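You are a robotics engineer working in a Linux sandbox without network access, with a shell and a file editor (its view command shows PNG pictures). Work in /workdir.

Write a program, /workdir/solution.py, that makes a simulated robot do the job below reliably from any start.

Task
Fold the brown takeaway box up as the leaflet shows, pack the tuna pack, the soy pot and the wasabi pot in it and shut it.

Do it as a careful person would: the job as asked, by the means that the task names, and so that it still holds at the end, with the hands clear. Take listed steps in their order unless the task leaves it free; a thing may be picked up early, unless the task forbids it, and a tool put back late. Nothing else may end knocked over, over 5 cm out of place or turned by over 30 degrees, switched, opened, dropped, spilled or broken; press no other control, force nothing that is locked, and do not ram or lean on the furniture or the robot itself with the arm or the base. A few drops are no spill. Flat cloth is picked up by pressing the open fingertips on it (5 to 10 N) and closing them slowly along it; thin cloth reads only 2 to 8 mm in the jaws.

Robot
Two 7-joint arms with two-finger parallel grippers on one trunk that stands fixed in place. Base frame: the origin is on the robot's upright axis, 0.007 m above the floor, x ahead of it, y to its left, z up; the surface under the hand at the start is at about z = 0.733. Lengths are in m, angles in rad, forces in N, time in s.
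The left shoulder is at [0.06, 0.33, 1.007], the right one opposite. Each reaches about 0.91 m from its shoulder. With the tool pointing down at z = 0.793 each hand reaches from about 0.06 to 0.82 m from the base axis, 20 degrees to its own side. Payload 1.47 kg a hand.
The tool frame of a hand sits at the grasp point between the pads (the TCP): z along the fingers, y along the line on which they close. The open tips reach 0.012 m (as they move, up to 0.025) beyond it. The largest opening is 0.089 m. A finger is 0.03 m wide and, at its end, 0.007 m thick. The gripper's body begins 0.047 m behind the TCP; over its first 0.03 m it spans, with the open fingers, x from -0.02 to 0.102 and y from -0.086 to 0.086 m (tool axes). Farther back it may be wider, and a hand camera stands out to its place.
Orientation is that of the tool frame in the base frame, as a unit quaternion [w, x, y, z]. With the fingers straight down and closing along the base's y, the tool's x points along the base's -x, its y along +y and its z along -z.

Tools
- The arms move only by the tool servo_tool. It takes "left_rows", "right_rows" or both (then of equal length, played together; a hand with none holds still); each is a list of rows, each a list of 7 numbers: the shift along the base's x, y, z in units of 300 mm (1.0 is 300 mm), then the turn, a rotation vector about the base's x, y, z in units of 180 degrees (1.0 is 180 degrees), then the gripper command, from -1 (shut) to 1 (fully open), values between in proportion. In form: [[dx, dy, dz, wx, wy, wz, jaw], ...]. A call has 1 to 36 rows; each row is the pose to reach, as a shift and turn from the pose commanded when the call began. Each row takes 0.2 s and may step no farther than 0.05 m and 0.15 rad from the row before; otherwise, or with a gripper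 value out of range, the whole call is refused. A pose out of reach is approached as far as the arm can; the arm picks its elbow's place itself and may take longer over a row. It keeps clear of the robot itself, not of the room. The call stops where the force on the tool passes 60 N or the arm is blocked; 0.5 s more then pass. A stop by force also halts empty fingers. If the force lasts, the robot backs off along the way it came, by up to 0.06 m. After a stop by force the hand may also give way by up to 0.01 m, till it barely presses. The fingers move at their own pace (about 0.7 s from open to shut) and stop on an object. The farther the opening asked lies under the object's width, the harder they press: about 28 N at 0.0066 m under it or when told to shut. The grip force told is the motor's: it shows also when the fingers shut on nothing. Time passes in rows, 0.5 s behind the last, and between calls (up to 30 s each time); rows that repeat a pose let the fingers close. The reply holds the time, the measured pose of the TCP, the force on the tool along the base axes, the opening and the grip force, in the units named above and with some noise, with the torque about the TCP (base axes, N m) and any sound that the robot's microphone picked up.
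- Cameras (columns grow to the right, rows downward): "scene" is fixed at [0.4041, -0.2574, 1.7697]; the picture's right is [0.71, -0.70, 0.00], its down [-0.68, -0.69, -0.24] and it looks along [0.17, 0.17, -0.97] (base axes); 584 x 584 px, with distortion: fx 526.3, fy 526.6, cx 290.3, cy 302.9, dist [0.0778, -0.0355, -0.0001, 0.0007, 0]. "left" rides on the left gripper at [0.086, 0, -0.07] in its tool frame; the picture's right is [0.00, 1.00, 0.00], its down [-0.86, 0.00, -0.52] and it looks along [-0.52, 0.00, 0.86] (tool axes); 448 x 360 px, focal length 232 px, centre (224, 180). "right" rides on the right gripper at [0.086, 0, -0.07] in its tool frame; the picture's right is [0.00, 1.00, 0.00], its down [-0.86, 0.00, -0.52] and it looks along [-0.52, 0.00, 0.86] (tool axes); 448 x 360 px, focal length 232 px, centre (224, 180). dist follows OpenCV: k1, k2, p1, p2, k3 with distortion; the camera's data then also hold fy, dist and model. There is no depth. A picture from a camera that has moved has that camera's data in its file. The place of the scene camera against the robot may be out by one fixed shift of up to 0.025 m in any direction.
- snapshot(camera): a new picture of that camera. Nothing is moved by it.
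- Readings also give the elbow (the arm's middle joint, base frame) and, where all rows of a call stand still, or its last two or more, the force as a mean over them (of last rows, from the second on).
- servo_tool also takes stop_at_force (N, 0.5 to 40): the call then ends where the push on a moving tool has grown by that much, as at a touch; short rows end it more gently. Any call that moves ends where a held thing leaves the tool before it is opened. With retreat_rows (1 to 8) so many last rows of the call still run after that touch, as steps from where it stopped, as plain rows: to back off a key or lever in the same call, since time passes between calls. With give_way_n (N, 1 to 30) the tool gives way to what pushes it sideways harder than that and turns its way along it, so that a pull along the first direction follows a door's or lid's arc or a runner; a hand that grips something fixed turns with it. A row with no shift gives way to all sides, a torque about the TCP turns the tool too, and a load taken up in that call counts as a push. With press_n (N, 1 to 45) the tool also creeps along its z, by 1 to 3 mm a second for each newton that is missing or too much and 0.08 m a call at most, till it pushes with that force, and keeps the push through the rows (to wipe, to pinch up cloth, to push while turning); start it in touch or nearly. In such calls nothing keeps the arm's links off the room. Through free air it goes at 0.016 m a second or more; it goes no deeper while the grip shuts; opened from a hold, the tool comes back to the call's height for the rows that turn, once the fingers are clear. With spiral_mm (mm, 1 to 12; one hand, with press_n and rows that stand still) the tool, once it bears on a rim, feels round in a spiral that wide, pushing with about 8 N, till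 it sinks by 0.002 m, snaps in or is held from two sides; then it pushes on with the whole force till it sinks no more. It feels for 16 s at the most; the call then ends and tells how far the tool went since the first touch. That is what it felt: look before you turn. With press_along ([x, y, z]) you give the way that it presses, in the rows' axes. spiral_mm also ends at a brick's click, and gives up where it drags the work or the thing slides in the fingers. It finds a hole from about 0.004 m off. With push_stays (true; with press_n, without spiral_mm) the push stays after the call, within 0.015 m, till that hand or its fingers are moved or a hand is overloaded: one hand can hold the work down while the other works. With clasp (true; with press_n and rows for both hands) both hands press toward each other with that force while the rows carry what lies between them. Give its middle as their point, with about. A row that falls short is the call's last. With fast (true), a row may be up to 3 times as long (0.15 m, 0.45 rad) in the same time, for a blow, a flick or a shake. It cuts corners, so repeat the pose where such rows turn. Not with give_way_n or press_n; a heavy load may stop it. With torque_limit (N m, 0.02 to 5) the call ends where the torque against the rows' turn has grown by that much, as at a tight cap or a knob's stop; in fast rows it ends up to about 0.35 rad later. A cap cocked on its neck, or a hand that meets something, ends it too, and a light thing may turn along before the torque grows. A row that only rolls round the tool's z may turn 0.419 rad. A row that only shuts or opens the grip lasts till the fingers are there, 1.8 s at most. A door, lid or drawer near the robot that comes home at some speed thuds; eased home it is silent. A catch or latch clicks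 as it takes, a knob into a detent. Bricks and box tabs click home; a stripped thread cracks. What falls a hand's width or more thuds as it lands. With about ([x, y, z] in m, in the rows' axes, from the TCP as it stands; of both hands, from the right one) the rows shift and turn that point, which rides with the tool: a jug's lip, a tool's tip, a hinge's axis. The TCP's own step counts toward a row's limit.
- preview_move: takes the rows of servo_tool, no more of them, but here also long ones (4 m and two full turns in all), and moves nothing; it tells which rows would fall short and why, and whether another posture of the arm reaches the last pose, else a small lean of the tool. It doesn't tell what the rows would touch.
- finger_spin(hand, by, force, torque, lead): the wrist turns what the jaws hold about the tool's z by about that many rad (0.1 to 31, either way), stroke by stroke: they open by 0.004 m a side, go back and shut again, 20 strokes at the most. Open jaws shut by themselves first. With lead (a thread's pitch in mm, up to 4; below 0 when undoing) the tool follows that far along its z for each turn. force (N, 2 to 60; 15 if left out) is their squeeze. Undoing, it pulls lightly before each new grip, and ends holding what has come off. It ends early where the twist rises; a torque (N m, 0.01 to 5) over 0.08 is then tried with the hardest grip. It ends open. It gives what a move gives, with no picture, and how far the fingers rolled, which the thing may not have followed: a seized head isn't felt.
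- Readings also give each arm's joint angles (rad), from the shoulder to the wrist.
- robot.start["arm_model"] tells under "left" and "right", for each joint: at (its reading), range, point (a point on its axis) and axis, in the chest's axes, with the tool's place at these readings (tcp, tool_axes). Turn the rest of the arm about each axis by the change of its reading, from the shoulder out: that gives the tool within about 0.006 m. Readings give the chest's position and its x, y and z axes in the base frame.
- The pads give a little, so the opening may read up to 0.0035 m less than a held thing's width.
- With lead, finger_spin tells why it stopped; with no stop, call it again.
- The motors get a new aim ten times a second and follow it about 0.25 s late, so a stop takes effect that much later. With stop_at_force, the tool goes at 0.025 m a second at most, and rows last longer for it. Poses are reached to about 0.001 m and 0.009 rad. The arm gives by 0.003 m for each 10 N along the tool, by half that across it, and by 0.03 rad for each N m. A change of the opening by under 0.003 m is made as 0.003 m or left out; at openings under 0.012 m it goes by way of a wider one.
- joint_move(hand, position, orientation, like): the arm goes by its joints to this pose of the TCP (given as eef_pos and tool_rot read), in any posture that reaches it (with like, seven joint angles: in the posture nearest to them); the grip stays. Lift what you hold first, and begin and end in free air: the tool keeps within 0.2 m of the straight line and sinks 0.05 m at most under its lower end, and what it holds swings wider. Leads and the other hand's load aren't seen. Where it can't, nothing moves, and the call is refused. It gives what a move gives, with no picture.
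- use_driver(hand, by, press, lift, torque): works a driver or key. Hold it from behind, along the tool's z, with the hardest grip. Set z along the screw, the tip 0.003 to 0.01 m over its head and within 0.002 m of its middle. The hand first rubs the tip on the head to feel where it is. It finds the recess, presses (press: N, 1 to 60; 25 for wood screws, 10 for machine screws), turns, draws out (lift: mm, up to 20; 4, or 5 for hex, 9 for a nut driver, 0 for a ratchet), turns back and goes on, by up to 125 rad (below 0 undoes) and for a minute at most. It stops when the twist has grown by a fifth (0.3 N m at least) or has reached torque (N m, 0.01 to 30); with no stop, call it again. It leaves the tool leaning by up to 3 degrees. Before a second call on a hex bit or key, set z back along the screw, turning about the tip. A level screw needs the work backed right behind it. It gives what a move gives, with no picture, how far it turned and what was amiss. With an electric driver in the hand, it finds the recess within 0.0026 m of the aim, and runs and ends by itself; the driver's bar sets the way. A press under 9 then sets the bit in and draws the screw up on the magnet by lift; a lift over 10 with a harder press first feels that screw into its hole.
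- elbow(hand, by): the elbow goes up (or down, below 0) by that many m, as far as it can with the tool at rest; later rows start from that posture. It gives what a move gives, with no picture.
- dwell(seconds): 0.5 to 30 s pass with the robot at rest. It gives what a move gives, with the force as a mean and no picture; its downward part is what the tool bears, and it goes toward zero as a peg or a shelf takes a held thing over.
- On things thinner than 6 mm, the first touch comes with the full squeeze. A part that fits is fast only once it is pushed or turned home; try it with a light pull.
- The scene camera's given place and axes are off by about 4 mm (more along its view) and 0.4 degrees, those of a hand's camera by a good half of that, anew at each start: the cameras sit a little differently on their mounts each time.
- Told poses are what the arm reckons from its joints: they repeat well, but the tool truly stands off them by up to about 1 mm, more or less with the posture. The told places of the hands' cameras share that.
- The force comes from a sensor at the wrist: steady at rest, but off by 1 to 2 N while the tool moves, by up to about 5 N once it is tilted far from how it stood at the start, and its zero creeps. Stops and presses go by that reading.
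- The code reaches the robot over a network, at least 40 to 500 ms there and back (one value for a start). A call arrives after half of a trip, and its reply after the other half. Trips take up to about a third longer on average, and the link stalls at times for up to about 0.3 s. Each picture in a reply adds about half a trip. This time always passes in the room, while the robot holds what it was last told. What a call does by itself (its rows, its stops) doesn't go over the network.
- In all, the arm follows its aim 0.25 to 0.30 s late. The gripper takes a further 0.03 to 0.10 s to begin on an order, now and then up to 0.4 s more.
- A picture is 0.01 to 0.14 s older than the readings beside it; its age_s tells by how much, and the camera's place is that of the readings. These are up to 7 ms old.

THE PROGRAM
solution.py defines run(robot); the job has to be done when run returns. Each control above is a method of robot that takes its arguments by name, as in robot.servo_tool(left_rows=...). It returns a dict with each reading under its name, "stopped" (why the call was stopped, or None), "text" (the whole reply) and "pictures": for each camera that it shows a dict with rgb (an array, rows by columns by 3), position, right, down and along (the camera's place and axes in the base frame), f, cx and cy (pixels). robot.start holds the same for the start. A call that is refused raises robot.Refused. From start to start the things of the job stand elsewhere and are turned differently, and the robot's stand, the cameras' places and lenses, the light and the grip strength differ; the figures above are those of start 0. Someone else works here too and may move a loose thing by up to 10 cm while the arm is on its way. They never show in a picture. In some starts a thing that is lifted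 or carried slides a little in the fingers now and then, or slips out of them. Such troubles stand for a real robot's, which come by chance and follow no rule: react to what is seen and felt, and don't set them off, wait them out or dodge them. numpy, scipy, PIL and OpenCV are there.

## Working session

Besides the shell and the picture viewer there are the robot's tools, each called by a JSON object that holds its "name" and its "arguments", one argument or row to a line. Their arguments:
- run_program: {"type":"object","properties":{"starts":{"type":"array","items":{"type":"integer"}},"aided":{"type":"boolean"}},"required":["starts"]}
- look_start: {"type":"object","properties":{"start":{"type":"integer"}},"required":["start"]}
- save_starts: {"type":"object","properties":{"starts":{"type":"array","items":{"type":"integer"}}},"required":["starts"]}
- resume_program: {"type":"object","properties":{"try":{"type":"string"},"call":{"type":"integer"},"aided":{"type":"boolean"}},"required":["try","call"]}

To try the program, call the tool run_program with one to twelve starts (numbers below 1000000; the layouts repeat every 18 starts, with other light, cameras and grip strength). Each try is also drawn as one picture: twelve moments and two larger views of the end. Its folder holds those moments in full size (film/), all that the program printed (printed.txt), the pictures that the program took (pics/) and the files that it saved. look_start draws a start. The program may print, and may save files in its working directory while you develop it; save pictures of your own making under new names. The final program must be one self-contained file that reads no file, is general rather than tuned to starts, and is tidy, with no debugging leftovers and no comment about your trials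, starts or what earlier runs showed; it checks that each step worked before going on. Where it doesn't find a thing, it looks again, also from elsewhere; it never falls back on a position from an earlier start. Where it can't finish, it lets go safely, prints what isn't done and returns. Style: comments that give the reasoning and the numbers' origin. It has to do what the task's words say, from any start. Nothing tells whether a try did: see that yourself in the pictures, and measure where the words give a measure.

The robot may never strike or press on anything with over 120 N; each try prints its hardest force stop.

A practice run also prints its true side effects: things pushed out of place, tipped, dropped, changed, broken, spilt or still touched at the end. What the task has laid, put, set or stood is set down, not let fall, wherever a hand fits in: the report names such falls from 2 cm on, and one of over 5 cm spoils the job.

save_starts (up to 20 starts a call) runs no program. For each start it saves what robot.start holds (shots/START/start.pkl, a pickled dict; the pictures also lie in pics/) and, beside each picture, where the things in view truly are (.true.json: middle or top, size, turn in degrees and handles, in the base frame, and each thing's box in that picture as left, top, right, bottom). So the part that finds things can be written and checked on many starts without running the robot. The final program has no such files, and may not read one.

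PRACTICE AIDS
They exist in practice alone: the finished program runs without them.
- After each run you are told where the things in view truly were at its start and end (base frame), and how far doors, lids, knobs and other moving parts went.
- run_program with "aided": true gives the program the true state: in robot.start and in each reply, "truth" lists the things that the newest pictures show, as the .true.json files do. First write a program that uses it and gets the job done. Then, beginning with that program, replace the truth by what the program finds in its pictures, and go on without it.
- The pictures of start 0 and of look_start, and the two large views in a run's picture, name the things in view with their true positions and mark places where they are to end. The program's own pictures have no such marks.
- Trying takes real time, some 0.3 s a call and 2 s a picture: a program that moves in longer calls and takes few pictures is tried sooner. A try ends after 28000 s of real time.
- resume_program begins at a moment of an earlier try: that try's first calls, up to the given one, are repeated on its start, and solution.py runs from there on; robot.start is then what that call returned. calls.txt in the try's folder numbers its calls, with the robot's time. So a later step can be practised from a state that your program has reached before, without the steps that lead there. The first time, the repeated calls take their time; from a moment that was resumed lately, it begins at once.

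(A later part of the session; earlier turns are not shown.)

```bash
cd /workdir && cat src/g_run.py src/z_dev.py mk; cat src/f_pack.py
```

```text
    # ------------------------------------------------------------------------- recovering

    def let_go(self):
        """Takes both hands off the work, setting down first what the left one carries."""
        arms = self.arms
        arms.move({hand: arms.relaxed(hand) for hand in HANDS}, step=0.01)
        if self.carrying() and arms.force("left")[2] < 1:
            height = arms.aim["left"].tips()[2] - self.box["z"]
            arms.rise("left", -height, step=0.004, touch=3)
        # One after the other, so that the left hand still steadies the box when the lid springs back.
        for hand, aside in (("right", -0.06 * Y), ("left", 0.06 * Y)):
            if arms.measured(hand).w > arms.aim[hand].w + 0.001:
                arms.grip(hand, arms.measured(hand).w + 0.015)
            back = arms.aim[hand].shifted(-0.05 * arms.aim[hand].R[:, 2])
            high = back.shifted(max(self.box["z"] + 0.24 - back.p[2], 0) * Z)
            arms.go(hand, [back, high, high.shifted(aside)], step=0.02)

    def recover(self):
        """Stands back, finds the box anew and brings it to the work place if it has strayed."""
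        self.let_go()
        if self.tray_y is not None:
            for hand, pose in self.overlooking(0.36, -45, -45).items():
                self.arms.unwind(hand, pose)
            self.locate(strict=False)
            if self.box.apart(self.work_place(), 2) and self.cameras == CAMERAS:
                self.fetch_box()

    def attempt(self, step):
        """Tries a step a few times, each time from a fresh look; gives whether it worked."""
        for _ in range(4):
            try:
                step()
                return True
            except (Trouble, self.robot.Refused) as trouble:
                print("Trouble:", trouble)
                dev.log(f"TROUBLE {trouble}", "both"); self.look(CAMERAS)  #DEV
            try:
                self.recover()
            except (Trouble, self.robot.Refused) as trouble:
                print("Trouble in standing back:", trouble)
                dev.log(f"TROUBLE2 {trouble}", "both")  #DEV
        return False


def run(robot):
    job = Job(robot)
    job = dev.begin(robot)  #DEV
    plan = {
        "laying the flat box ready": [job.survey, job.place_blank, job.calibrate],
        "folding the sides up": [job.fold_near_side, job.fold_far_side],
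        "folding the ears in": [job.fold_back_ears, job.fold_front_ears],
        "raising and locking the front wall":
            [job.crease_front, job.right_sides, job.raise_front, job.lock_front],
        "folding the back wall, the wings and the flap":
            [job.bring_box_near, job.refold_back_ears, job.crease_lid, job.fold_wing_and_flap],
        **{"packing the " + name: [partial(job.pack, name)] for name in GOODS},
        "shutting the lid": [job.tuck_wing, job.tuck_flap]}
    for number, steps in enumerate(plan.values()):
        steps = (s for s in steps if dev.stage(job, s))  #DEV
        if not all(job.attempt(step) for step in steps):
            print("Not done:", "; ".join(list(plan)[number:]))
            dev.stage(job, 'failed')  #DEV
            return
    print("The box is folded, packed and shut.")
    dev.stage(job, 'end')  #DEV

import pickle, base64, traceback
np.set_printoptions(precision=4, suppress=True, linewidth=220)
class Spy:
    def __init__(s, r): s.r = r; s.start = r.start; s.Refused = r.Refused; dev.note(r.start)
    def __getattr__(s, k):
        f = getattr(s.r, k)
        def g(**a):
            dev.n += 1
            try: rep = f(**a)
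            except s.Refused as e: dev.say('   REFUSED', k, str(e)[:300]); raise
            dev.note(rep)
            if k not in ('snapshot', 'preview_move'):
                odd = [l[:200] for l in rep['text'].split('\n') if not l.startswith(('t:', 'stops so far', 'left_', 'right_', 'chest', 'left joints allow', 'right joints allow')) and 'as much as was asked' not in l]
                if odd: dev.say('   !', dev.n, odd)
                if any('out of reach' in l for l in odd): dev.say({h: rep[h + '_joint angles'] for h in HANDS})
                dev.trace.append((dev.n, {k: v for k, v in rep.items() if k.startswith(('left_', 'right_')) or k == 't'}, dev.ang()))
            return rep
        return g
SHORT = {'left side': 'far side', 'right side': 'near side', 'left front ear': 'far front ear', 'right front ear': 'near front ear', 'left back ear': 'far back ear', 'right back ear': 'near back ear', 'front wall': 'front', 'wall top': 'top', 'inner wall': 'inner', 'back wall': 'back', 'lid': 'lid', 'lid flap': 'flap', 'left lid wing': 'far wing', 'right lid wing': 'near wing'}
def abbr(k): return ''.join(w[0] for w in k.split()) if ' ' in k else k[:3]
class dev:
    n = 0; misfit = {}; T = {}; LOG = open('log.txt', 'w'); trace = []; told = {}
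    def say(*a): print(*a, file=dev.LOG, flush=True)
    def note(rep):
        for t in dev.T.values(): t['old'] = True
        for t in rep.get('truth', []):
            k = t['name'].replace('brown takeaway box ', ''); dev.T[SHORT.get(k, k)] = dict(t)
    def ang(): return {k: t['now'] for k, t in sorted(dev.T.items()) if 'now' in t}
    def changes():
        out = []
        for k, v in dev.ang().items():
            if abs(v - dev.told.get(k, 0)) >= 1.5: out.append(f'{abbr(k)}={v:.0f}'); dev.told[k] = v
        return ' '.join(out)
    def off():
        b = dev.T.get('brown takeaway box'); B = dev.job.box
        if not b: return ''
        e = B.local(np.array(b['centre'])) * 1000
        return f"box{'~' if b.get('old') else ''}({e[0]:.1f},{e[1]:.1f},{e[2]-1.5:.1f},{wrap(b['yaw']-180-B['yaw']):.1f}" + (f",tilt {b['tilt']})" if b.get('tilt') else ')')
    def log(tag, hand=None, *more):
        A = dev.job.arms; s = ''
        for h in (HANDS if hand == 'both' else [hand] if hand else []):
            e = (A.measured(h).p - A.aim[h].p) * 1000; F = A.force(h)
            s += f" {h[0].upper()} e({e[0]:.0f},{e[1]:.0f},{e[2]:.0f}) F({F[0]:.1f},{F[1]:.1f},{F[2]:.1f}) w{A.measured(h).w*1000:.1f}"
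        dev.say(f'{dev.n} {tag}{s}', dev.off(), dev.changes(), *more)
    def fit(views, matches, result):
        k = np.cumsum([0] + [len(m[0]) for m in matches])
        dev.q = ' '.join(f'{v.camera[0]}{(np.abs(result.fun[a:b]) < 1.5).sum()}/{b - a}' for v, a, b in zip(views, k, k[1:]))
    def keep(job, views):
        pickle.dump((dict(job.box), dict(job.creases), {k: v.copy() for k, v in job.mounts.items()}, [(v.camera, v.picture) for v in views], dev.T, job.grey), open(f'look{dev.n:03d}.pkl', 'wb'))
    def located(job, q):
        B = job.box; doubt = dev.doubt; dev.q = f'q{q:.2f}'
        dev.say(f"{dev.n}  LOC ({B['x']:.3f},{B['y']:.3f},{B['yaw']:.1f})", dev.off(), dev.q, *([f"+-({doubt['x']*1000:.1f},{doubt['y']*1000:.1f},{doubt['yaw']:.2f})"] + [f"{abbr(k)}:{B[k]:.0f}/{dev.ang().get(k, -99):.0f}" for k in job.creases if k in doubt and doubt[k] < 1.5 and job.creases[k][1] > 3] if doubt else []))
    def goods(found):
        for k, g in found.items():
            t = dev.T.get(k)
            dev.say('   ', k, g.middle[:2], np.round([g.length * 1000, g.width * 1000], 1), *([np.round((g.middle - t['centre']) * 1000, 1), t['size'], round(wrap(np.degrees(np.arctan2(g.along[1], g.along[0])) - t['yaw'], 180), 1) if k == TUNA else ''] if t else []))
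    def begin(robot):
        job = dev.job = Job(Spy(robot)); dev.on = STATE is None
        if STATE:
            dev.n, d, a, dev.T = pickle.loads(base64.b64decode(STATE))
            job.box = Box(d.pop('box')); job.goods = {k: Thing(*v) for k, v in d.pop('goods').items()}; job.__dict__.update(d)
            job.arms.aim = {h: Pose(*v) for h, v in a[0].items()}; job.arms.zero = a[1]; job.arms.told = {h: Pose(*v) for h, v in a[-1 if len(a) > 2 else 0].items()}
        return job
    def stage(job, name):
        if not isinstance(name, str): name = getattr(name, '__name__', None) or name.args[0].split()[0]
        if name == FIRST: dev.on = True
        if not dev.on: return False
        d = {k: v for k, v in job.__dict__.items() if k not in ('robot', 'arms')}; d['box'] = dict(job.box); d['goods'] = {k: tuple(v) for k, v in d.get('goods', {}).items()}
        pickle.dump((dev.n, d, ({h: tuple(p) for h, p in job.arms.aim.items()}, job.arms.zero, {h: tuple(p) for h, p in job.arms.told.items()}), dev.T), open(f'state_{name}.pkl', 'wb'))
        pickle.dump(dev.trace, open('trace.pkl', 'wb'))
        dev.say(f"== {name} call {dev.n} t {job.arms.reply['t']}", dev.off(), ' '.join(f'{abbr(k)}={v:.0f}' for k, v in dev.ang().items() if abs(v) > 1.5))
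        if name == LAST: dev.on = False
        return dev.on
#!/usr/bin/env python3
"""mk [last] [try first]: dev build; mk final: clean build"""
import sys,glob,base64,pickle
a=sys.argv[1:]
src=''.join(open(f).read() for f in sorted(glob.glob('/workdir/src/[a-y]*.py')))
if a==['final']:
    src=''.join(l for l in src.splitlines(True) if not l.rstrip().endswith('#DEV'))
else:
    last=a[0] if a else None; st=first=None
    if len(a)>1:
        first=a[2]; d=glob.glob(f'/workdir/runs/{a[1]}*')[0]; b=open(f'{d}/state_{first}.pkl','rb').read(); st=base64.b64encode(b); print(d,'call',pickle.loads(b)[0])
    src+=open('/workdir/src/z_dev.py').read()+f'STATE={st!r}\nFIRST={first!r}\nLAST={last!r}\n'
compile(src,'solution.py','exec'); open('/workdir/solution.py','w').write(src)

    # ---------------------------------------------------------------------------- packing

    def note_goods(self, view, place, half, sought=None):
        """Remembers and gives the goods that a view shows round a place."""
        def likely(name, middle):
            # What the robot has not handled is moved by 0.1 m at most.
            if name != sought and name in self.goods and np.linalg.norm(middle - self.goods[name].middle) > 0.12:
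                return False
            # What seems to lie out of reach is a drawing on the leaflets behind the table.
            return self.on_table(middle) and np.linalg.norm(middle - SHOULDER["left"]) < 0.81

        found = find_goods(view, self.over(place, TRAY_FLOOR + GOODS_HEIGHT), half, self.grey)
        found = {name: thing for name, thing in found.items() if likely(name, thing.middle)}
        dev.goods(found)  #DEV
        self.goods.update(found)
        return found

    def look_for(self, name, place, half):
        """Looks round a place from two stands, for a finger or a lamp's glare may hide a thing from one."""
        for aside in ([0, 0.03, 0], [-0.08, 0.08, 0]):
            self.arms.go("left", looking_down(self.over(place + aside, 0.33), -90), rest=0.4)
            if name in self.note_goods(self.look(["left"])[0], place, half, name):
                return True
        return False

    def seek(self, name):
        """Looks for one of the goods where it was last seen, and then farther and farther round."""
        last, box = self.goods[name].middle if name in self.goods else SURVEY_EYES["left"], self.box.middle()
        for place in (last, last - 0.1 * X, (last + box) / 2, box):
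            if self.look_for(name, place, 0.22):
                return self.goods[name]
        raise Trouble(f"the {name} is not to be seen")

    def plan_grip(self, name):
        """The grip from above that leaves the fingers most room beside the other goods and the walls."""
        thing, card = self.goods[name], self.box.edges()[0]
        in_the_way = np.vstack([card[card[:, 2] > self.box["z"] + 0.02]]
                               + [self.goods[other].outline() for other in self.goods if other != name])
        # The hand's camera stays on the side away from the tall things behind the tray.
        if name == TUNA:
            wide = thing.width + 0.012
            headings = [wrap(np.degrees(np.arctan2(thing.along[1], thing.along[0])) + 75, 180) - 75]
        else:
            wide = thing.width + 0.02
            headings = sorted(range(-165, 1, 15), key=lambda heading: abs(heading + 90))

        def room(heading):
            off = np.abs((in_the_way - thing.middle) @ rot(Z, heading))[:, :2]
            return min(0.015, (off - [FINGER_WIDE, wide / 2 + FINGER_THICK]).max(axis=1).min())

        R = frame(-Z, rot(Z, max(headings, key=room)) @ X)
        return tips_at(self.over(thing.middle, TRAY_FLOOR + GRIP_HEIGHT), R, thing.width).opened(wide)

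    def carrying(self):
        """Whether something as wide as one of the goods keeps the left jaws from closing."""
        asked, w = self.arms.aim["left"].w, self.arms.measured("left").w
        return 0.015 < asked < w - 0.004 and self.arms.reply["left_finger_force"] > 8

    def pick(self, name):
        """Takes one of the goods in the left hand; gives whether that worked."""
        arms = self.arms
        first = self.plan_grip(name)
        arms.go("left", first.shifted(0.11 * Z), rest=0.4)
        self.note_goods(self.look(["left"])[0], first.p, 0.15, name)
        grip = self.plan_grip(name)
        if np.linalg.norm(grip.p - first.p) > 0.015:    # moved meanwhile
            return False
        arms.go("left", grip.shifted(0.055 * Z), rest=0.2)
        arms.go("left", grip, step=0.005, touch=5)
        # A finger's thicker part may meet the next pot on the last few mm; the tips are deep enough then.
        if arms.measured("left").p[2] < grip.p[2] + 0.008:
            arms.grip("left", self.goods[name].width - 0.014)
            dev.log("grip", "left", arms.reply["left_finger_force"])  #DEV
        if not self.carrying():
            arms.grip("left", grip.w)
            arms.rise("left", 0.11, step=0.02)
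        return self.carrying()

    def put(self, name):
        """Carries what is held to its spot, low till the box's wall comes; gives whether it got there."""
        arms, held = self.arms, self.arms.aim["left"]
        height = held.p[2] - self.box["z"] - TRAY_FLOOR + CARD
        down = Pose(self.box.point([*SPOTS[name], height]), self.box.axes() @ frame(-Z, -Y), held.w)
        way = [between(held, down, t) for t in np.linspace(0, 1, 16)]
        gaps = [np.linalg.norm(self.box.local(pose.p)[:2]) for pose in way]
        lifts = np.interp(gaps, [0.2, 0.23], [RIM + 0.014, GOODS_HEIGHT + 0.014])
        arms.go("left", [pose.shifted(lift * Z) for pose, lift in zip(way, lifts)], step=0.025)
        dev.log("carried", "left")  #DEV
        if not self.carrying():
            return False
        arms.touch_down("left", down, 0.022)
        arms.grip("left", arms.measured("left").w + 0.01)
        dev.log("set", "left")  #DEV
        middle = self.over(down.p, TRAY_FLOOR + GOODS_HEIGHT)
        self.goods[name] = self.goods[name]._replace(middle=middle, along=down.R[:, 0])
        arms.rise("left", 0.1, step=0.02)
        return True

    def pack(self, name):
        """Puts one of the goods on its spot and looks at it there. After a miss, a slip or a poor
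        landing it is taken up again from wherever it lies."""
        self.seek(name)
        for _ in range(5):
            if not (self.pick(name) and self.put(name)):
                print(f"The {name} is not in the hand; looking for it again.")
                self.seek(name)
            elif not self.look_for(name, self.box.middle(), 0.1):
                return      # it was felt to land on the box's floor
            if (np.abs(self.box.local(self.goods[name].middle)[:2] - SPOTS[name]) < (0.008, 0.013)).all():
                return
        if np.abs(self.box.local(self.goods[name].outline())[:, :2]).max() > 0.075:
            raise Trouble(f"the {name} could not be put in the box")

    # --------------------------------------------------------------------------- shutting

    def tuck_wing(self):
        """The right hand swings the lid over. Its open jaws straddle the lid's near edge, so that
        one finger leads the lid while the other tucks the springy wing in behind the side."""
        arms, w = self.arms, 0.068

        def under(y, z):
            return self.at([-0.078, y, z], leaning(-Y, 30, -Y), w, (-0.014, 0))

        def leading(angle, tuck=0.0):
            along, outside = raised(-Y, angle), raised(-Y, angle - 90)
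            jaws = X * cosd(30 * tuck) + outside * sind(30 * tuck)
            fingers = raised(Y, -60)
            fingers = unit(fingers - jaws * (fingers @ jaws))
            R = frame(fingers, np.cross(fingers, jaws))
            on_lid = CARD / 2 - w / 2 * jaws @ outside + 0.014 * abs(R[:, 0] @ outside)
            on_wing = -0.112 + 0.037 * tuck + w / 2 * jaws[0] - 0.014 * abs(R[0, 0])
            return self.at([on_wing, -END_Y, WALL + CARD / 2] + 0.126 * along + on_lid * outside, R, w)

        arms.go("left", self.at([0, 0.12, 0.16], LEFT_UPRIGHT, 0.04))
        arms.unwind("right", self.at([0, -0.38, 0.26], RIGHT_FOLDING))
        self.locate()
        self.grip_front()       # squares the box more exactly than it can be seen
        dev.log("squared", "left")  #DEV
        arms.grip("left", 0.04)
        # Tucking pushes sideways high above the table: it takes this much to keep the box down.
        R = leaning(Y, 42, X)      # out of the flap's way
        arms.go("left", [self.at([0, 0.088, 0.08], LEFT_UPRIGHT, 0.04), self.at([0, 0.1, 0.09], R)])
        self.press_front(self.at([-0.025, 0.0885, RIM], R, 0, (0, -FINGER_THICK)), 38)
        dev.log("held", "left")  #DEV
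        lift = [under(-END_Y - CARD / 2 - r * cosd(a), CARD / 2 + r * sind(a))
                for a, r in zip(np.linspace(15, 90, 10), np.linspace(0.208, 0.185, 10))]
        lift += [leading(100), leading(118)]
        arms.go("right", [under(-0.36, 0.2), under(-0.34, 0.06)] + lift, step=0.02, rest=0.4)
        arms.tare("right")
        self.expect(35, 20, "back", "lid")
        # The wings' edges pass the rim at about 134 degrees.
        arms.go("right", [leading(120, 0.5), leading(122, 1), leading(130, 1), leading(138, 1)], step=0.012)
        dev.log("tuck", "right")  #DEV
        if arms.force("right") @ self.way(raised(-Y, 48)) > 6:
            arms.go("right", [leading(122, 1)] + lift[::-1], step=0.02)
            raise Trouble("a wing did not go in")
        arms.go("right", [leading(147, 1), leading(148, 0.5), leading(149), leading(156)], step=0.012)
        dev.log("tucked", "right")  #DEV
        self.expect(87, 4, "back", "near wing")
        self.expect(65, 15, "lid")
        arms.rise("left", 0.002, step=0.005)
        off_wall = arms.aim["left"].shifted(self.way([0, 0.04, 0.01]))
        arms.go("left", [off_wall, self.at([0.045, 0.18, 0.14], R)], step=0.02)

    def tuck_flap(self):
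        """The left hand takes the lid over and tucks the flap in the same way, while the right one
        backs the box. Then the right one presses the lid home."""
        arms, w = self.arms, 0.056

        def leading(angle, tuck=0.0):
            along, outside = raised(-Y, angle), raised(-Y, angle - 90)
            # Tucked, the flap stands at about 112 degrees; it passes the wall from 97 on.
            reach = LID + 0.026 - 0.037 * tuck - w * cosd(30)
            on_lid = [0.045, -END_Y - 0.002, WALL + CARD / 2] + reach * along + CARD / 2 * outside
            return self.at(on_lid, leaning(Y, angle - 150, X), w, (0, w / 2))

        def behind(gap, z):
            return self.at([0.04, -END_Y - CARD / 2 - FINGER_WIDE - gap, z], RIGHT_UPRIGHT)

        arms.go("left", [leading(160).shifted(0.08 * Z), leading(160)], step=0.015)
        dev.log("taken", "both")  #DEV
        aside = self.at([-0.07, -0.12, 0.12], RIGHT_HOLDING)    # the way round the left hand
        arms.go("right", [arms.aim["right"].shifted(0.03 * Z), aside, behind(0.03, 0.08), behind(0.03, 0.025)])
        arms.go("right", behind(0.001, 0.025), step=0.01, rest=0.2)
        arms.tare("left"); arms.tare("right")  #DEV
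        dev.log("backed", "both")  #DEV
        arms.go("left", leading(161, 1), step=0.006, rest=0.2)
        dev.log("flap", "both")  #DEV
        # The flap's edge passes the rim at about 166 degrees.
        arms.go("left", [leading(165, 1), leading(169, 1)], step=0.004, rest=0.2)
        dev.log("flap in", "both")  #DEV
        arms.go("left", leading(168.5, 0.5), step=0.006)
        dev.log("flap free", "both")  #DEV
        above, down = (self.at([-0.055, 0.045, z], RIGHT_HOLDING) for z in (0.11, RIM - 0.001))
        arms.go("right", [behind(0.02, 0.025), behind(0.02, 0.08), aside, above])
        arms.tare("right")  #DEV
        arms.go("right", down, step=0.005, rest=3)
        dev.log("down", "both")  #DEV
        arms.move({hand: arms.relaxed(hand).shifted(0.04 * Z) for hand in HANDS}, step=0.01)
        dev.log("off", "both")  #DEV
        self.check_lid()

    def check_lid(self):
        """Gives the lid time to spring open, and looks at it."""
        self.arms.move({"left": self.at([0, 0.2, 0.1], leaning(Y, 35, X)),
                        "right": self.at([0, -0.12, 0.2], RIGHT_HOLDING)}, rest=8)
        self.expect(90, 1, "back", "lid", "flap")
        # From behind, a lid that is up by more than some 6 degrees shows beyond the front wall.
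        if self.shows_at(self.locate(strict=False)[1:2], "lid", 75):
            self.expect(70, 15, "lid")
            raise Trouble("the lid did not stay shut")
```

```bash
cd /workdir && cat src/a_geom.py; ls runs | tail -30; sed -n 205,260p runs/097_start4051/calls.txt | cut -c1-220
```

```text
"""Fold the takeaway box, pack the tuna pack, the soy pot and the wasabi pot, and shut it.

The card springs back: a crease keeps about 0.6 of the angle it was bent to. Panels that have
to stand by themselves are therefore bent far past the upright, one hand holding the work while
the other folds. The flap and one lid wing are left springy on purpose: bearing on the walls
from inside, they keep the lid shut.

Lengths are in m, angles in degrees. The box's own axes have their origin on the table under the
middle of its floor, with x to its far side, y to its front wall and z up.
"""
import re
from functools import partial
from itertools import combinations
from typing import NamedTuple

import cv2
import numpy as np
from scipy.optimize import least_squares
from scipy.spatial.transform import Rotation

X, Y, Z = np.eye(3)
HANDS = ("left", "right")
CAMERAS = HANDS + ("scene",)


class Trouble(Exception):
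    """A step did not come out as it should."""


# ---------------------------------------------------------------------------------- geometry

def sind(angle):
    return np.sin(np.radians(angle))


def cosd(angle):
    return np.cos(np.radians(angle))


def unit(v):
    return np.asarray(v, float) / np.linalg.norm(v, axis=-1, keepdims=True)


def dot(a, b):
    return np.sum(a * b, axis=-1)


def wrap(angle, period=360):
    return (angle + period / 2) % period - period / 2


def rot(axis, angle):
    return cv2.Rodrigues(unit(axis) * np.radians(angle))[0]


def raised(direction, angle):
    """A level direction turned upward."""
    return direction * cosd(angle) + Z * sind(angle)


def frame(fingers, camera):
    """Tool axes with the fingers pointing one way and the hand's camera to one side."""
    z = unit(fingers)
    x = unit(camera - z * (camera @ z))
    return np.column_stack([x, np.cross(z, x), z])


def leaning(toward, angle, camera):
    """Tool axes with the fingers down and the wrist leaning over toward a side."""
    return frame(-Z * cosd(angle) - unit(toward) * sind(angle), camera)


def tip_length(opening):
    """How far the fingertips reach past the TCP: they swing on links 55 mm long."""
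    return np.sqrt(0.055 ** 2 - (opening / 2 - 0.009) ** 2) - 0.0295


class Pose(NamedTuple):
    """Place of the TCP, tool axes and opening of one hand."""
    p: np.ndarray
    R: np.ndarray
    w: float

    def shifted(self, by):
        return self._replace(p=self.p + by)

    def opened(self, w):
        return self._replace(w=w)

    def swung(self, pivot, axis, angle):
        turn = rot(axis, angle)
        return Pose(pivot + turn @ (self.p - pivot), turn @ self.R, self.w)

    def tips(self):
        return self.p + self.R[:, 2] * tip_length(self.w)


def tips_at(point, R, w=0.0, spot=(0, 0)):
    """The pose that brings a spot of the fingertips (tool x, y from their middle) to a point."""
    return Pose(point - R @ [*spot, tip_length(w)], R, w)


# ----------------------------------------------------------------------------------- the box

# The cut of the blank, measured on pictures of it; its scale is fitted anew in each run.
CARD = 0.003
SIDE_X, END_Y, EAR_Y = 0.0865, 0.0915, 0.088      # creases round the floor, and of the ears
WALL, LID, WING_X, TUCK = 0.0512, 0.1728, 0.082, 0.042   # TUCK: depth of the wings and the flap
RIM = WALL + CARD
NEAR, FAR = -1, 1
SIDE_NAME = {NEAR: "near", FAR: "far"}


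class Panel(NamedTuple):
    parent: str
    outward: np.ndarray     # across its crease, in the flat blank
    crease: float           # how far out that crease lies
    outline: np.ndarray     # convex, counter-clockwise


def cut_blank():
    def panel(parent, outward, crease, corners):
        hull = cv2.convexHull(np.float32(corners))[:, 0]
        return Panel(parent, outward, crease, np.column_stack([hull, np.full(len(hull), CARD / 2)]))

    def strip(parent, way, y0, y1, half0, half1):
        corners = [(s * half, way * y) for s in (-1, 1) for half, y in ((half0, y0), (half1, y1))]
        return panel(parent, way * Y, y0, corners)

    top, end = END_Y + WALL, END_Y + WALL + LID
    panels = {"floor": strip("", 1, -END_Y, END_Y, SIDE_X, SIDE_X),
              "front": strip("floor", 1, END_Y, top, SIDE_X, SIDE_X),
              "top": strip("front", 1, top, 0.1494, 0.084, 0.084),
              "inner": strip("top", 1, 0.1494, 0.199, 0.084, 0.0815),
              "back": strip("floor", -1, END_Y, top, SIDE_X, SIDE_X),
              "lid": strip("back", -1, top, end, WING_X, WING_X),
              "flap": strip("lid", -1, end, end + TUCK, 0.077, 0.066)}
    ear = np.array([(0.089, EAR_Y), (0.089, 0.147), (0.125, 0.147), (0.135, 0.128), (0.135, EAR_Y)])
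    wing = np.array([(WING_X, 0.149), (0.092, 0.153), (0.102, 0.162), (0.113, 0.175),
                     (0.124, 0.194), (0.124, 0.295), (WING_X, 0.309)])
    for s, name in SIDE_NAME.items():
        corners = [(s * x, y) for x in (SIDE_X, SIDE_X + WALL) for y in (-EAR_Y, EAR_Y)]
        panels[name + " side"] = panel("floor", s * X, SIDE_X, corners)
        panels[name + " front ear"] = panel(name + " side", Y, EAR_Y, ear * (s, 1))
        panels[name + " back ear"] = panel(name + " side", -Y, EAR_Y, ear * (s, -1))
        panels[name + " wing"] = panel("lid", s * X, WING_X, wing * (s, -1))
    return panels


def sample_edges(panels, gap=0.005):
    """Points along all edges of all panels: the panel's number, the place, the edge's direction."""
    numbers, places, directions = [], [], []
    for number, panel in enumerate(panels.values()):
        for a, b in zip(panel.outline, np.roll(panel.outline, -1, axis=0)):
            count = int(np.linalg.norm(b - a) / gap)
            for t in (np.arange(count) + 0.5) / count:
                numbers.append(number)
                places.append(a + (b - a) * t)
                directions.append(unit(b - a))
    return np.array(numbers), np.array(places), np.array(directions)


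PANELS = cut_blank()
EDGE_PANEL, EDGE_PLACE, EDGE_DIRECTION = sample_edges(PANELS)


class Box(dict):
    """What is known of the box: x, y, yaw, the table's z, its scale and the angle of each crease."""

    def axes(self):
        return rot(Z, self["yaw"])

    def point(self, p):
        return [self["x"], self["y"], self["z"]] + self["scale"] * np.asarray(p, float) @ self.axes().T

    def middle(self):
        return self.point([0, 0, 0])

    def local(self, p):
        return (p - self.middle()) @ self.axes() / self["scale"]

    def apart(self, other, times=1):
        """Whether two places of the box differ by more than handling and a rough search explain."""
        return max(np.linalg.norm(self.middle() - other.middle()) / 0.016,
                   abs(self["yaw"] - other["yaw"]) / 5) > times

    def slide(self, by):
        self.update(x=self["x"] + by[0], y=self["y"] + by[1])

    def placements(self):
        """For each panel the matrix and shift that take it from the flat blank to the base frame."""
        placed = {"floor": (self["scale"] * self.axes(), self.middle())}
        for name, panel in PANELS.items():
            if panel.parent:
                M, shift = placed[panel.parent]
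                fold = rot(np.cross(panel.outward, Z), self[name])
                crease = panel.outward * panel.crease + Z * CARD / 2
                placed[name] = (M @ fold, shift + M @ (crease - fold @ crease))
        return placed

    def edges(self):
        """The edge samples in the base frame: places, directions and their panels' normals."""
        M, shift = (np.array(part)[EDGE_PANEL] for part in zip(*self.placements().values()))
        return (np.einsum("nij,nj->ni", M, EDGE_PLACE) + shift,
                np.einsum("nij,nj->ni", M, EDGE_DIRECTION), M[:, :, 2])

    def covers(self, eye, points):
        """Whether the lines of sight from the eye through the points meet card."""
        met = np.zeros(len(points), bool)
        for name, (M, shift) in self.placements().items():
            back = np.linalg.inv(M)
            origin, rays = back @ (eye - shift), (points - eye) @ back.T
            reach = (CARD / 2 - origin[2]) / (rays[:, 2] + 1e-12)
            outline = PANELS[name].outline
            inward = np.cross(Z, np.roll(outline, -1, axis=0) - outline)
            depth = (origin + reach[:, None] * rays) @ inward.T - dot(outline, inward)
            met |= (reach > 0) & (depth >= 0).all(axis=1)
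        return met

091_start4037
091_start4038
091_start4039
091_start4040
091_start4041
091_start4042
092_start4038
092_start4041
092_start4042
093_start4041
094_start4041
095_start4041
096_start4041
096_start4042
097_start4043
097_start4044
097_start4045
097_start4046
097_start4047
097_start4048
097_start4049
097_start4050
097_start4051
097_start4052
097_start4053
097_start4054
098_start4051
099_start4051
100_start4051
101_start4051
205 382.8 s servo_tool
206 384.6 s servo_tool
207 384.7 s snapshot
208 384.9 s snapshot
209 385.0 s snapshot
210 387.8 s servo_tool
211 395.0 s servo_tool
212 397.9 s servo_tool
213 401.1 s servo_tool
214 403.0 s servo_tool
215 404.6 s servo_tool
216 406.1 s servo_tool
217 407.5 s servo_tool
218 408.9 s servo_tool
219 411.8 s servo_tool
220 413.6 s servo_tool
221 419.3 s servo_tool
222 420.5 s servo_tool
223 421.7 s servo_tool
224 423.2 s servo_tool
225 424.5 s servo_tool
226 447.6 s finger_spin
227 449.8 s servo_tool
228 454.7 s finger_spin
229 457.1 s servo_tool
230 476.1 s finger_spin
231 477.8 s servo_tool
232 480.7 s servo_tool
233 482.0 s servo_tool
234 482.1 s snapshot
235 483.4 s servo_tool
236 486.8 s servo_tool
237 487.8 s servo_tool
238 489.8 s servo_tool
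239 491.9 s servo_tool
240 493.5 s servo_tool
241 495.5 s servo_tool
242 499.2 s servo_tool
243 500.0 s servo_tool
244 503.4 s servo_tool
245 506.8 s servo_tool
246 508.6 s joint_move
247 510.4 s joint_move
248 510.5 s snapshot
249 510.7 s snapshot
250 510.9 s snapshot
251 516.0 s servo_tool
252 518.1 s servo_tool
253 520.3 s servo_tool
254 522.2 s servo_tool
255 523.4 s servo_tool
256 523.5 s snapshot
257 523.7 s snapshot
258 523.9 s snapshot
259 528.0 s servo_tool
260 529.5 s servo_tool
```

```bash
cd /workdir && cat runs/101_start4051/printed.txt | cut -c1-400 | head -40; ls runs/101_start4051 runs/098_start4051; cat runs/097_start4051/printed.txt | cut -c1-300; cat x_look.py | head -40
```

```text
t: 447.6
left_eef_pos: [0.4842, -0.0556, 0.7917]
left_tool_rot: [0.003, 1.0, 0.031, 0.0]
left_ft_force: [0.1, 0.4, 0.5]
left_mean force: [-0.21, 0.7, 0.87]
left_ft_torque: [-0.05, 0.03, 0.01]
left_opening: 0.0788
left_finger_force: 0.2
left_joint angles: [0.489, 0.581, 0.281, 1.798, -0.208, 0.789, 0.935]
left_elbow: [0.2319, 0.2219, 1.224]
right_eef_pos: [0.4822, -0.1919, 0.7919]
right_tool_rot: [0.125, -0.695, 0.698, 0.119]
right_ft_force: [0.2, 0.0, -0.8]
right_mean force: [0.05, -0.21, -0.74]
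right_ft_torque: [0.03, 0.0, -0.01]
right_opening: 0.0601
right_finger_force: 0.2
right_joint angles: [-0.003, 0.209, 0.225, 2.391, 0.592, 0.539, 1.281]
right_elbow: [0.171, -0.319, 1.2829]
chest position: [-0.0, -0.0001, 1.007]
chest axes: [[1.0, 0.0, 0.0], [0.0, 1.0, 0.0], [0.0, 0.0, 1.0]]
fingers rolled: -0.087
strokes: 1
runs/098_start4051:
calls.txt
film
film.png
log.txt
look022.pkl
look034.pkl
look063.pkl
look079.pkl
look102.pkl
look118.pkl
look128.pkl
look135.pkl
look142.pkl
look154.pkl
look161.pkl
look168.pkl
look174.pkl
look195.pkl
look205.pkl
pics
printed.txt
solution.py
state_bring_box_near.pkl
state_calibrate.pkl
state_crease_front.pkl
state_fold_back_ears.pkl
state_fold_far_side.pkl
state_fold_front_ears.pkl
state_fold_near_side.pkl
state_lock_front.pkl
state_place_blank.pkl
state_raise_front.pkl
state_right_sides.pkl
state_survey.pkl
trace.pkl

runs/101_start4051:
calls.txt
film
film.png
pics
printed.txt
solution.py
Trouble: the left hand met nothing where it was to touch down
Trouble: the box is not where it was
Trouble: the box is not where it was
Trouble: the box is not where it was
Not done: raising and locking the front wall; folding the back wall, the wings and the flap; packing the tuna pack; packing the soy pot; packing the wasabi pot; shutting the lid
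_log = dev.log
def log(tag, *a):
    if tag.split()[0] in ("held","tuck","tucked","taken","backed","flap", "down", "off"): dev.job.look(CAMERAS)
    _log(tag, *a)
dev.log = log
def attempt(self, step):
    try:
        step(); return True
    except Trouble as t:
        dev.log(f"TROUBLE {t}", "both"); return False
Job.attempt = attempt
```

```bash
cd /workdir && grep -h -A14 "== lock_front" runs/09[2-8]_*/log.txt runs/083_*/log.txt | cut -c1-220 | head -120
```

```text
== lock_front call 215 t 399.0 box(-1.3,-0.6,-0.3,0.6) fbe=79 ffe=85 fs=87 fro=52 inn=10 nbe=80 nfe=87 ns=90 top=46
217 roll L e(-0,-1,3) F(0.8,-1.1,3.4) w28.8 box(-1.3,-0.6,-0.3,0.6) ffe=90 fs=89 fro=88 inn=64 nfe=90 top=89
218 squeeze L e(0,-1,4) F(-0.1,-0.9,6.1) w22.4 box(-1.3,-0.6,-0.3,0.6) inn=70 top=91
219 squeeze L e(0,-4,5) F(-0.1,-4.3,4.8) w22.0 box(-1.3,-0.6,-0.3,0.6)  19.2
   ! 220 ['stopped in row 1 (right hand): the held thing left the tool; the commanded pose is now the measured one']
221 free L e(-0,-3,5) F(-2.0,0.6,7.9) w21.1 box(-1.3,0.4,-0.3,-0.4) inn=75 top=88
   ! 222 ['fingers rolled: -0.105', 'strokes: 1']
223 squeeze 45 L e(2,0,3) F(1.5,0.3,6.3) w18.8 box(1.6,1.4,-0.3,1.6) inn=89 top=79
   ! 224 ['fingers rolled: -0.105', 'strokes: 1']
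225 squeeze 60 L e(2,0,2) F(1.6,1.7,4.6) w14.4 box(1.7,0.4,-0.3,1.6) inn=103 top=71
   ! 226 ['fingers rolled: -0.105', 'strokes: 1']
227 squeeze 60 L e(1,1,2) F(0.9,1.5,3.7) w9.7 box(0.7,-1.6,-0.3,0.6) inn=109
    shows front left -42.0
   ! 234 ['heard: click, click']
235 seat L e(6,-7,26) F(-0.6,0.7,34.4) w0.0 box(-1.9,0.9,-0.3,0.6) fro=90 inn=88 top=91
--
== lock_front call 215 t 399.7  
   ! 217 ['stopped in row 25 (left hand): the held thing left the tool; the commanded pose is now the measured one']
218 roll L e(1,-0,2) F(0.3,-1.1,4.6) w28.4  
219 squeeze L e(1,-2,5) F(-0.1,-2.3,8.5) w23.1  
220 squeeze L e(1,-3,6) F(-1.0,-1.4,10.4) w19.6   24.4
   ! 221 ['stopped in row 1 (right hand): the held thing left the tool; the commanded pose is now the measured one']
222 free L e(2,-3,6) F(-0.8,0.9,8.9) w16.8  
   ! 223 ['fingers rolled: -0.105', 'strokes: 1']
224 squeeze 45 L e(2,-1,5) F(-0.4,0.2,7.1) w9.5  
   ! 228 ['heard: click, click']
231 seat L e(7,-6,26) F(-1.9,1.7,35.5) w0.0  
== bring_box_near call 232 t 435.9  
240  LOC (0.465,-0.143,-0.3)  q0.47 +-(0.2,0.5,0.07)
== refold_back_ears call 240 t 445.9  
243 ear peak  
--
== lock_front call 220 t 381.6  
   ! 222 ['stopped in row 25 (left hand): the held thing left the tool; the commanded pose is now the measured one']
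223 roll L e(0,-0,1) F(-0.1,-1.9,2.3) w27.6  
224 squeeze L e(0,-2,4) F(-0.5,-4.3,5.1) w23.2  
225 squeeze L e(0,-5,5) F(0.7,-6.7,6.0) w22.0   24.0
   ! 226 ['stopped in row 1 (right hand): the held thing left the tool; the commanded pose is now the measured one']
227 free L e(0,-3,5) F(-1.9,-1.2,7.5) w21.6  
   ! 228 ['fingers rolled: -0.105', 'strokes: 1']
229 squeeze 45 L e(2,0,4) F(0.4,0.8,7.2) w15.9  
   ! 230 ['fingers rolled: -0.105', 'strokes: 1']
231 squeeze 60 L e(1,-2,4) F(-0.1,0.3,6.4) w9.6  
   ! 237 ['heard: click, click']
238 seat L e(7,-7,26) F(0.9,-0.1,30.6) w0.0  
== bring_box_near call 239 t 421.9  
247  LOC (0.464,-0.144,0.0)  q0.70 +-(0.2,0.3,0.05)
--
== lock_front call 216 t 458.0  
218 roll L e(0,-2,4) F(0.3,-1.5,3.9) w28.7  
219 squeeze L e(-0,-2,5) F(-0.4,-0.7,5.8) w23.4  
220 squeeze L e(-0,-3,6) F(-1.1,-2.4,6.4) w20.6   20.3
   ! 221 ['stopped in row 1 (right hand): the held thing left the tool; the commanded pose is now the measured one']
222 free L e(1,-3,6) F(0.2,-0.5,6.7) w19.2  
   ! 223 ['fingers rolled: -0.105', 'strokes: 1']
224 squeeze 45 L e(1,-1,5) F(0.1,-0.4,5.3) w9.5  
   ! 228 ['heard: click, click']
231 seat L e(6,-6,29) F(-1.9,3.4,34.7) w0.0  
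== bring_box_near call 232 t 497.1  
240  LOC (0.465,-0.156,0.1)  q0.71 +-(0.1,0.3,0.06)
== refold_back_ears call 240 t 508.6  
243 ear peak  
244 ear rest  
--
== lock_front call 215 t 476.4  
   ! 217 ['stopped in row 25 (left hand): the held thing left the tool; the commanded pose is now the measured one']
218 roll L e(1,-1,3) F(-0.3,-0.9,2.2) w28.1  
219 squeeze L e(1,-2,5) F(-0.6,-1.0,5.2) w23.0  
220 squeeze L e(1,-4,6) F(-0.3,-3.1,4.9) w21.8   23.9
   ! 221 ['stopped in row 1 (right hand): the held thing left the tool; the commanded pose is now the measured one']
222 free L e(2,-3,6) F(-0.1,0.1,6.2) w19.9  
   ! 223 ['fingers rolled: -0.105', 'strokes: 1']
224 squeeze 45 L e(3,1,4) F(-0.4,1.9,5.6) w10.9  
   ! 228 ['heard: click, click']
231 seat L e(5,-6,28) F(0.3,-0.9,31.0) w0.0  
== bring_box_near call 232 t 518.4  
240  LOC (0.520,-0.144,-0.0)  q0.61 +-(0.2,0.4,0.08)
== refold_back_ears call 240 t 529.5  
243 ear peak  
--
== lock_front call 215 t 411.5  
   ! 217 ['stopped in row 25 (left hand): the held thing left the tool; the commanded pose is now the measured one']
218 roll L e(1,-0,1) F(-1.2,-2.3,3.2) w28.6  
219 squeeze L e(1,-2,5) F(-1.4,-2.5,6.4) w23.1  
220 squeeze L e(1,-2,5) F(-2.4,-1.0,8.0) w18.0   23.2
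   ! 221 ['stopped in row 1 (right hand): the held thing left the tool; the commanded pose is now the measured one']
222 free L e(2,-2,5) F(-0.3,-0.1,7.3) w9.2  
   ! 226 ['heard: click, click']
229 seat L e(5,-5,29) F(-3.2,4.5,36.5) w0.0  
== bring_box_near call 230 t 441.0  
238  LOC (0.464,-0.144,0.3)  q0.67 +-(0.2,0.4,0.07)
== refold_back_ears call 238 t 450.6  
241 ear peak  
242 ear rest  
245  LOC (0.464,-0.143,0.4)  q0.56 +-(0.2,0.2,0.08)
--
== lock_front call 217 t 400.8  
   ! 219 ['stopped in row 25 (left hand): the held thing left the tool; the commanded pose is now the measured one']
220 roll L e(1,-0,1) F(1.1,-1.5,3.6) w28.5  
221 squeeze L e(1,-1,4) F(-0.5,-1.3,7.9) w23.2  
222 squeeze L e(1,-2,5) F(-2.0,0.6,8.8) w18.9   24.5
   ! 223 ['stopped in row 1 (right hand): the held thing left the tool; the commanded pose is now the measured one']
224 free L e(2,-1,5) F(0.7,-0.6,6.6) w9.1  
   ! 228 ['heard: click, click']
231 seat L e(5,-7,29) F(-2.1,2.6,35.3) w0.0  
== bring_box_near call 232 t 432.4  
240  LOC (0.464,-0.144,-0.0)  q0.66 +-(0.1,0.4,0.05)
== refold_back_ears call 240 t 443.0  
243 ear peak  
244 ear rest  
247  LOC (0.463,-0.145,-0.3)  q0.58 +-(0.2,0.4,0.07)
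```

```bash
cd /workdir && sed -n 1,165p src/b_vision.py; cat t_rec.py | head -40; ls runs/097_start4051/pics | tail -60 | tr '\n' ' '
```

```text
# ------------------------------------------------------------------------------------ vision

class View:
    """A picture with its camera. `mounts` holds each camera's error: a shift and a small turn."""

    def __init__(self, camera, picture, mounts):
        self.camera, self.picture, self.mounts = camera, picture, mounts
        self.axes = np.array([picture[key] for key in ("right", "down", "along")])
        self.rgb = cv2.GaussianBlur(picture["rgb"].astype(np.float32), (0, 0), 0.7) + 5
        # Card has about 0.45 more of this than the grey table, in any light and any shade.
        self.warmth = np.log(self.rgb[..., 0] / self.rgb[..., 2])
        self.light = np.log(self.rgb.mean(axis=2))

    def eye(self):
        return self.picture["position"] + self.mounts[self.camera][:3] @ self.axes

    def seen(self, points):
        """Points in the camera's own axes."""
        d = (points - self.eye()) @ self.axes.T
        return d + np.cross(d, self.mounts[self.camera][3:])

    def pixel_size(self, points):
        return np.abs(self.seen(points)[..., 2]) / self.picture["f"]

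    def sample(self, layer, points):
        """A layer of the picture at a 2-D array of points; NaN for those out of sight."""
        c, d = self.picture, self.seen(points)
        depth = np.maximum(d[..., 2], 1e-4)
        x, y = np.clip(d[..., 0] / depth, -1.2, 1.2), np.clip(d[..., 1] / depth, -1.2, 1.2)
        k1, k2, p1, p2, k3 = c.get("dist", np.zeros(5))
        r2 = x * x + y * y
        radial = 1 + r2 * (k1 + r2 * (k2 + r2 * k3))
        u = c["cx"] + c["f"] * (x * radial + 2 * p1 * x * y + p2 * (r2 + 2 * x * x))
        v = c["cy"] + c.get("fy", c["f"]) * (y * radial + p1 * (r2 + 2 * y * y) + 2 * p2 * x * y)
        return cv2.remap(layer, np.float32(u - 0.5), np.float32(v - 0.5), cv2.INTER_LINEAR,
                         borderValue=(np.nan,) * 3)


def level_grid(middle, half, cell):
    """A square grid of points round a middle, rows along x and columns along y."""
    steps = np.arange(-round(half / cell), round(half / cell) + 1) * cell
    return middle + steps[:, None, None] * X + steps[None, :, None] * Y


def outline_in(view, box):
    """The edge samples that bound the box in this view: their numbers, places, directions, the
    way out of the card across the line of sight, and how far the card's thickness shows that way."""
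    places, directions, normals = box.edges()
    eye = view.eye()
    out = unit(np.cross(directions, places - eye))
    margin = np.maximum(0.004, 3 * view.pixel_size(places))[:, None]
    ahead, behind = (box.covers(eye, places + way * margin * out) for way in (1, -1))
    out[ahead] *= -1
    keep = (ahead != behind) & ~box.covers(eye, places + 0.0003 * out)
    keep &= np.isfinite(view.sample(view.light, places[None])[0])
    return (np.flatnonzero(keep), places[keep], directions[keep], out[keep],
            CARD / 2 * np.abs(dot(normals, out))[keep])


def search_box(box, views, reach, turn):
    """Moves the box to the place within this reach and turn where its outline best parts warm
    from grey; good to about one cell."""
    cell = 0.005
    middle, steps = box.point([0, 0, CARD]), round(reach / cell)
    turns = np.arange(-turn, turn + 1, 2.0)
    score = np.zeros((len(turns), 2 * steps + 1, 2 * steps + 1), np.float32)
    for view in views:
        _, places, _, out, _ = outline_in(view, box)
        eye, pair = view.eye(), []
        for way in (-1, 1):     # a point just inside and one just outside, cast on the table
            rays = (places + way * 1.3 * cell * out - eye)[::2]
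            pair.append(eye + rays * (middle[2] - eye[2]) / np.minimum(rays[:, 2:], -1e-6) - middle)
        pairs = np.stack(pair, axis=1)
        pairs = pairs[np.linalg.norm(pairs, axis=2).max(axis=1) < 0.44]
        warmth = view.sample(view.warmth, level_grid(middle, 0.45 + steps * cell, cell))
        windows = np.lib.stride_tricks.sliding_window_view(warmth, score.shape[1:])
        for k, angle in enumerate(turns):
            for inside, outside in np.rint((pairs @ rot(Z, angle).T + 0.45) / cell).astype(int):
                step = windows[inside[0], inside[1]] - windows[outside[0], outside[1]]
                score[k] += np.fmin(np.fmax(step, 0.05), 0.3)
    moves = np.stack(np.meshgrid(turns, *[np.arange(-steps, steps + 1) * cell] * 2, indexing="ij"), -1)
    score -= np.abs(moves) @ [0.05, 20, 20]     # of equally good places, take the nearest
    for key, change in zip(("yaw", "x", "y"), moves.reshape(-1, 3)[score.argmax()]):
        box[key] += change


def match_edges(view, box, reach):
    """Seeks the card's edge near each sample of the outline. Gives the samples' numbers, the
    planes of sight on which they were found (camera axes), the thickness shown and the accuracy."""
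    numbers, places, directions, out, thickness = outline_in(view, box)
    if not len(numbers):
        return numbers, places, thickness, thickness
    pixel = view.pixel_size(places)[:, None]
    offsets = np.linspace(-1, 1, 41) * np.maximum(reach, 2.5 * pixel)
    line = places[:, None] + (thickness[:, None] + offsets)[..., None] * out[:, None]

    def beside(layer, by):
        points = line + by[..., None] * out[:, None]
        return np.mean([view.sample(layer, points + t * directions[:, None])
                        for t in (-0.0017, 0, 0.0017)], axis=0)

    gap = np.maximum(1.5 * pixel, reach / 8)
    step = np.nan_to_num(beside(view.warmth, -gap) - beside(view.warmth, gap))
    # Where it is much darker outside, that is a black finger in front of the card.
    step[beside(view.light, 2 * gap + 0.002) < beside(view.light, -2 * gap) - 0.8] = 0
    best = step.argmax(axis=1)
    height = step.max(axis=1)
    close = np.abs(offsets - offsets[np.arange(len(best)), best][:, None]) < 1.5 * gap
    # Blur shifts a step in warmth toward its darker side; weighting by the light undoes that.
    step = np.nan_to_num(step * close * np.exp(beside(view.light, gap) + beside(view.light, -gap)))
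    weight = np.maximum(step - 0.7 * step.max(axis=1, keepdims=True), 0) + 1e-9
    found = (line * weight[..., None]).sum(axis=1) / weight.sum(axis=1)[:, None]
    planes = unit(np.cross(view.seen(found), view.seen(found + 0.01 * directions)))
    planes *= np.sign(dot(planes, view.seen(found + 0.01 * out)))[:, None]
    good = (height > 0.14) & (best > 1) & (best < 39)
    return numbers[good], planes[good], thickness[good], np.hypot(0.0005, 0.6 * pixel[good, 0])


# How far the cameras may sit from their told places (m) and axes (rad), by the robot's data sheet.
MOUNT_PLAY = {"scene": [0.015] * 3 + [0.007] * 3, **dict.fromkeys(HANDS, [0.0025] * 3 + [0.004] * 3)}
WELL_SEEN = 0.3     # the arms may hide half of the outline; at a wrong place far less of it fits


def fit_box(box, views, play, calibrate=False):
    """Fits the entries named in `play` (with how far each may be out), and on request the
    cameras' mounts, to the card's edges. Gives the share of the outline that then lies on one."""
    mounts = views[0].mounts
    cameras = list(mounts) if calibrate else []
    start = np.concatenate([[box[key] for key in play]] + [mounts[camera] for camera in cameras])
    spread = np.concatenate([list(play.values())] + [MOUNT_PLAY[camera] for camera in cameras])

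    def errors(change, matches):
        values = start + change * spread
        box.update(zip(play, values))
        mounts.update(zip(cameras, values[len(play):].reshape(-1, 6)))
        places = box.edges()[0]
        misfit = np.concatenate([(dot(view.seen(places[numbers]), planes) + thickness) / accuracy
                                 for view, (numbers, planes, thickness, accuracy) in zip(views, matches)])
        # Cauchy's loss, so that the edges of an arm in the way count for little.
        return np.concatenate([np.sign(misfit) * np.sqrt(2 * np.log1p(misfit ** 2 / 2)), 2 * change])

    change = np.zeros(len(start))
    for reach in (0.012, 0.007, 0.004, 0.003):
        matches = [match_edges(view, box, reach) for view in views]
        result = least_squares(errors, change, args=(matches,), x_scale="jac", ftol=1e-4, max_nfev=20)
        change = result.x
        errors(change, matches)
    dev.fit(views, matches, result)  #DEV
    dev.doubt = dict(zip(play, 2 * spread * np.sqrt(np.diag(np.linalg.inv(result.jac.T @ result.jac)))))  #DEV
    in_sight = sum(len(outline_in(view, box)[0]) for view in views)
    return (np.abs(result.fun[:-len(change)]) < 1.5).sum() / max(in_sight, 100)


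def table_front(views, z):
    """The table's front edge as (x at y = 0, slope): the longest straight step from the dark
    floor to the lighter top."""
    cell, middle = 0.004, np.array([0.35, -0.1, z])
    grid = level_grid(middle, 0.45, cell)
    steps = np.zeros(grid.shape[:2], np.float32)
    for view in views:
        blue = np.log(view.sample(view.rgb, grid)[..., 2])
        warmth = view.sample(view.warmth, grid)
        grey = np.abs(warmth - grey_warmth(view)) < 0.17
        steps[3:-3] += np.nan_to_num(np.clip(blue[6:] - blue[:-6], 0, 0.7)) * grey[6:]
import json,glob,sys,os,pickle
from PIL import Image
src=''.join(open(f).read() for f in sorted(glob.glob('src/[a-g]_*.py')))
exec(''.join(l for l in src.splitlines(True) if not l.rstrip().endswith('#DEV')))
np.set_printoptions(precision=3,suppress=True,linewidth=200)
def load(D):
    D=D+'/pics/'; job=Job.__new__(Job); mounts=job.mounts={c:np.zeros(6) for c in MOUNT_PLAY}
    def V(n):
        cam=n.split('_')[1]; j=D+n+'.json'
        if not os.path.exists(j): j=D+'000_'+cam+'.json'
        c=json.load(open(j)); c={k:(np.array(v) if isinstance(v,list) else v) for k,v in c.items()}; c['rgb']=np.array(Image.open(D+n+'.png').convert('RGB'))
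        v=View(cam,c,mounts); v.name=n; return v
    N=[os.path.basename(f)[:-4] for f in sorted(glob.glob(D+'*.png'))][3:]
    looks=[[V(n) for n in N[i-1:i+2]] for i,n in enumerate(N) if n.endswith('right')]
    box=job.box=Box(dict.fromkeys(PANELS,0.0),x=0.55,y=-0.1,z=0.74,yaw=0.0,scale=1.0); vs=looks[0]
    search_box(box,vs[:2],0.3,180); fit_box(box,vs[:2],{"x":0.02,"y":0.02,"z":0.02,"yaw":5})
    job.align_scene(vs[2:]); job.front=table_front(vs,box['z'])
    box.update(x=0.51,y=-0.16,yaw=0); vs=sum(looks[3:6],[])
    search_box(box,vs[:2],0.12,30); fit_box(box,vs[:2],{"x":0.02,"y":0.02,"yaw":5}); job.align_scene(vs[2::3])
    fit_box(box,vs,{"x":0.02,"y":0.02,"z":0.01,"yaw":5,"scale":0.02},calibrate=True); job.creases={}; job.cameras=CAMERAS
    return job,looks
if __name__=='__main__':
    job,looks=load('runs/085_start4019'); print(job.box.middle(),job.front)
    job.expect(87,5,'near side','far side'); job.expect(84,8,'near back ear','far back ear','near front ear','far front ear'); job.expect(50,15,'front','top'); job.expect(50,20,'inner')
    for vs in looks[19:26]:
        job.look=lambda c:vs; job.locate(False); b=job.box
        print(vs[0].name,vs[0].picture['position'],vs[1].picture['position'],'fit',b.middle(),np.array([b[k] for k in('yaw','front','top','inner')]))
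233_right.json 233_right.png 234_scene.json 234_scene.png 242_left.json 242_left.png 243_right.json 243_right.png 244_scene.json 244_scene.png 272_left.json 272_left.png 287_left.json 287_left.png 288_right.json 288_right.png 289_scene.json 289_scene.png 295_left.json 295_left.png 296_right.json 296_right.png 297_scene.json 297_scene.png 304_left.json 304_left.png 305_right.json 305_right.png 306_scene.json 306_scene.png 313_left.json 313_left.png 314_right.json 314_right.png 315_scene.json 315_scene.png 322_left.json 322_left.png 323_right.json 323_right.png 324_scene.json 324_scene.png 331_left.json 331_left.png 332_right.json 332_right.png 333_scene.json 333_scene.png 340_left.json 340_left.png 341_right.json 341_right.png 342_scene.json 342_scene.png 349_left.json 349_left.png 350_right.json 350_right.png 351_scene.json 351_scene.png 
```

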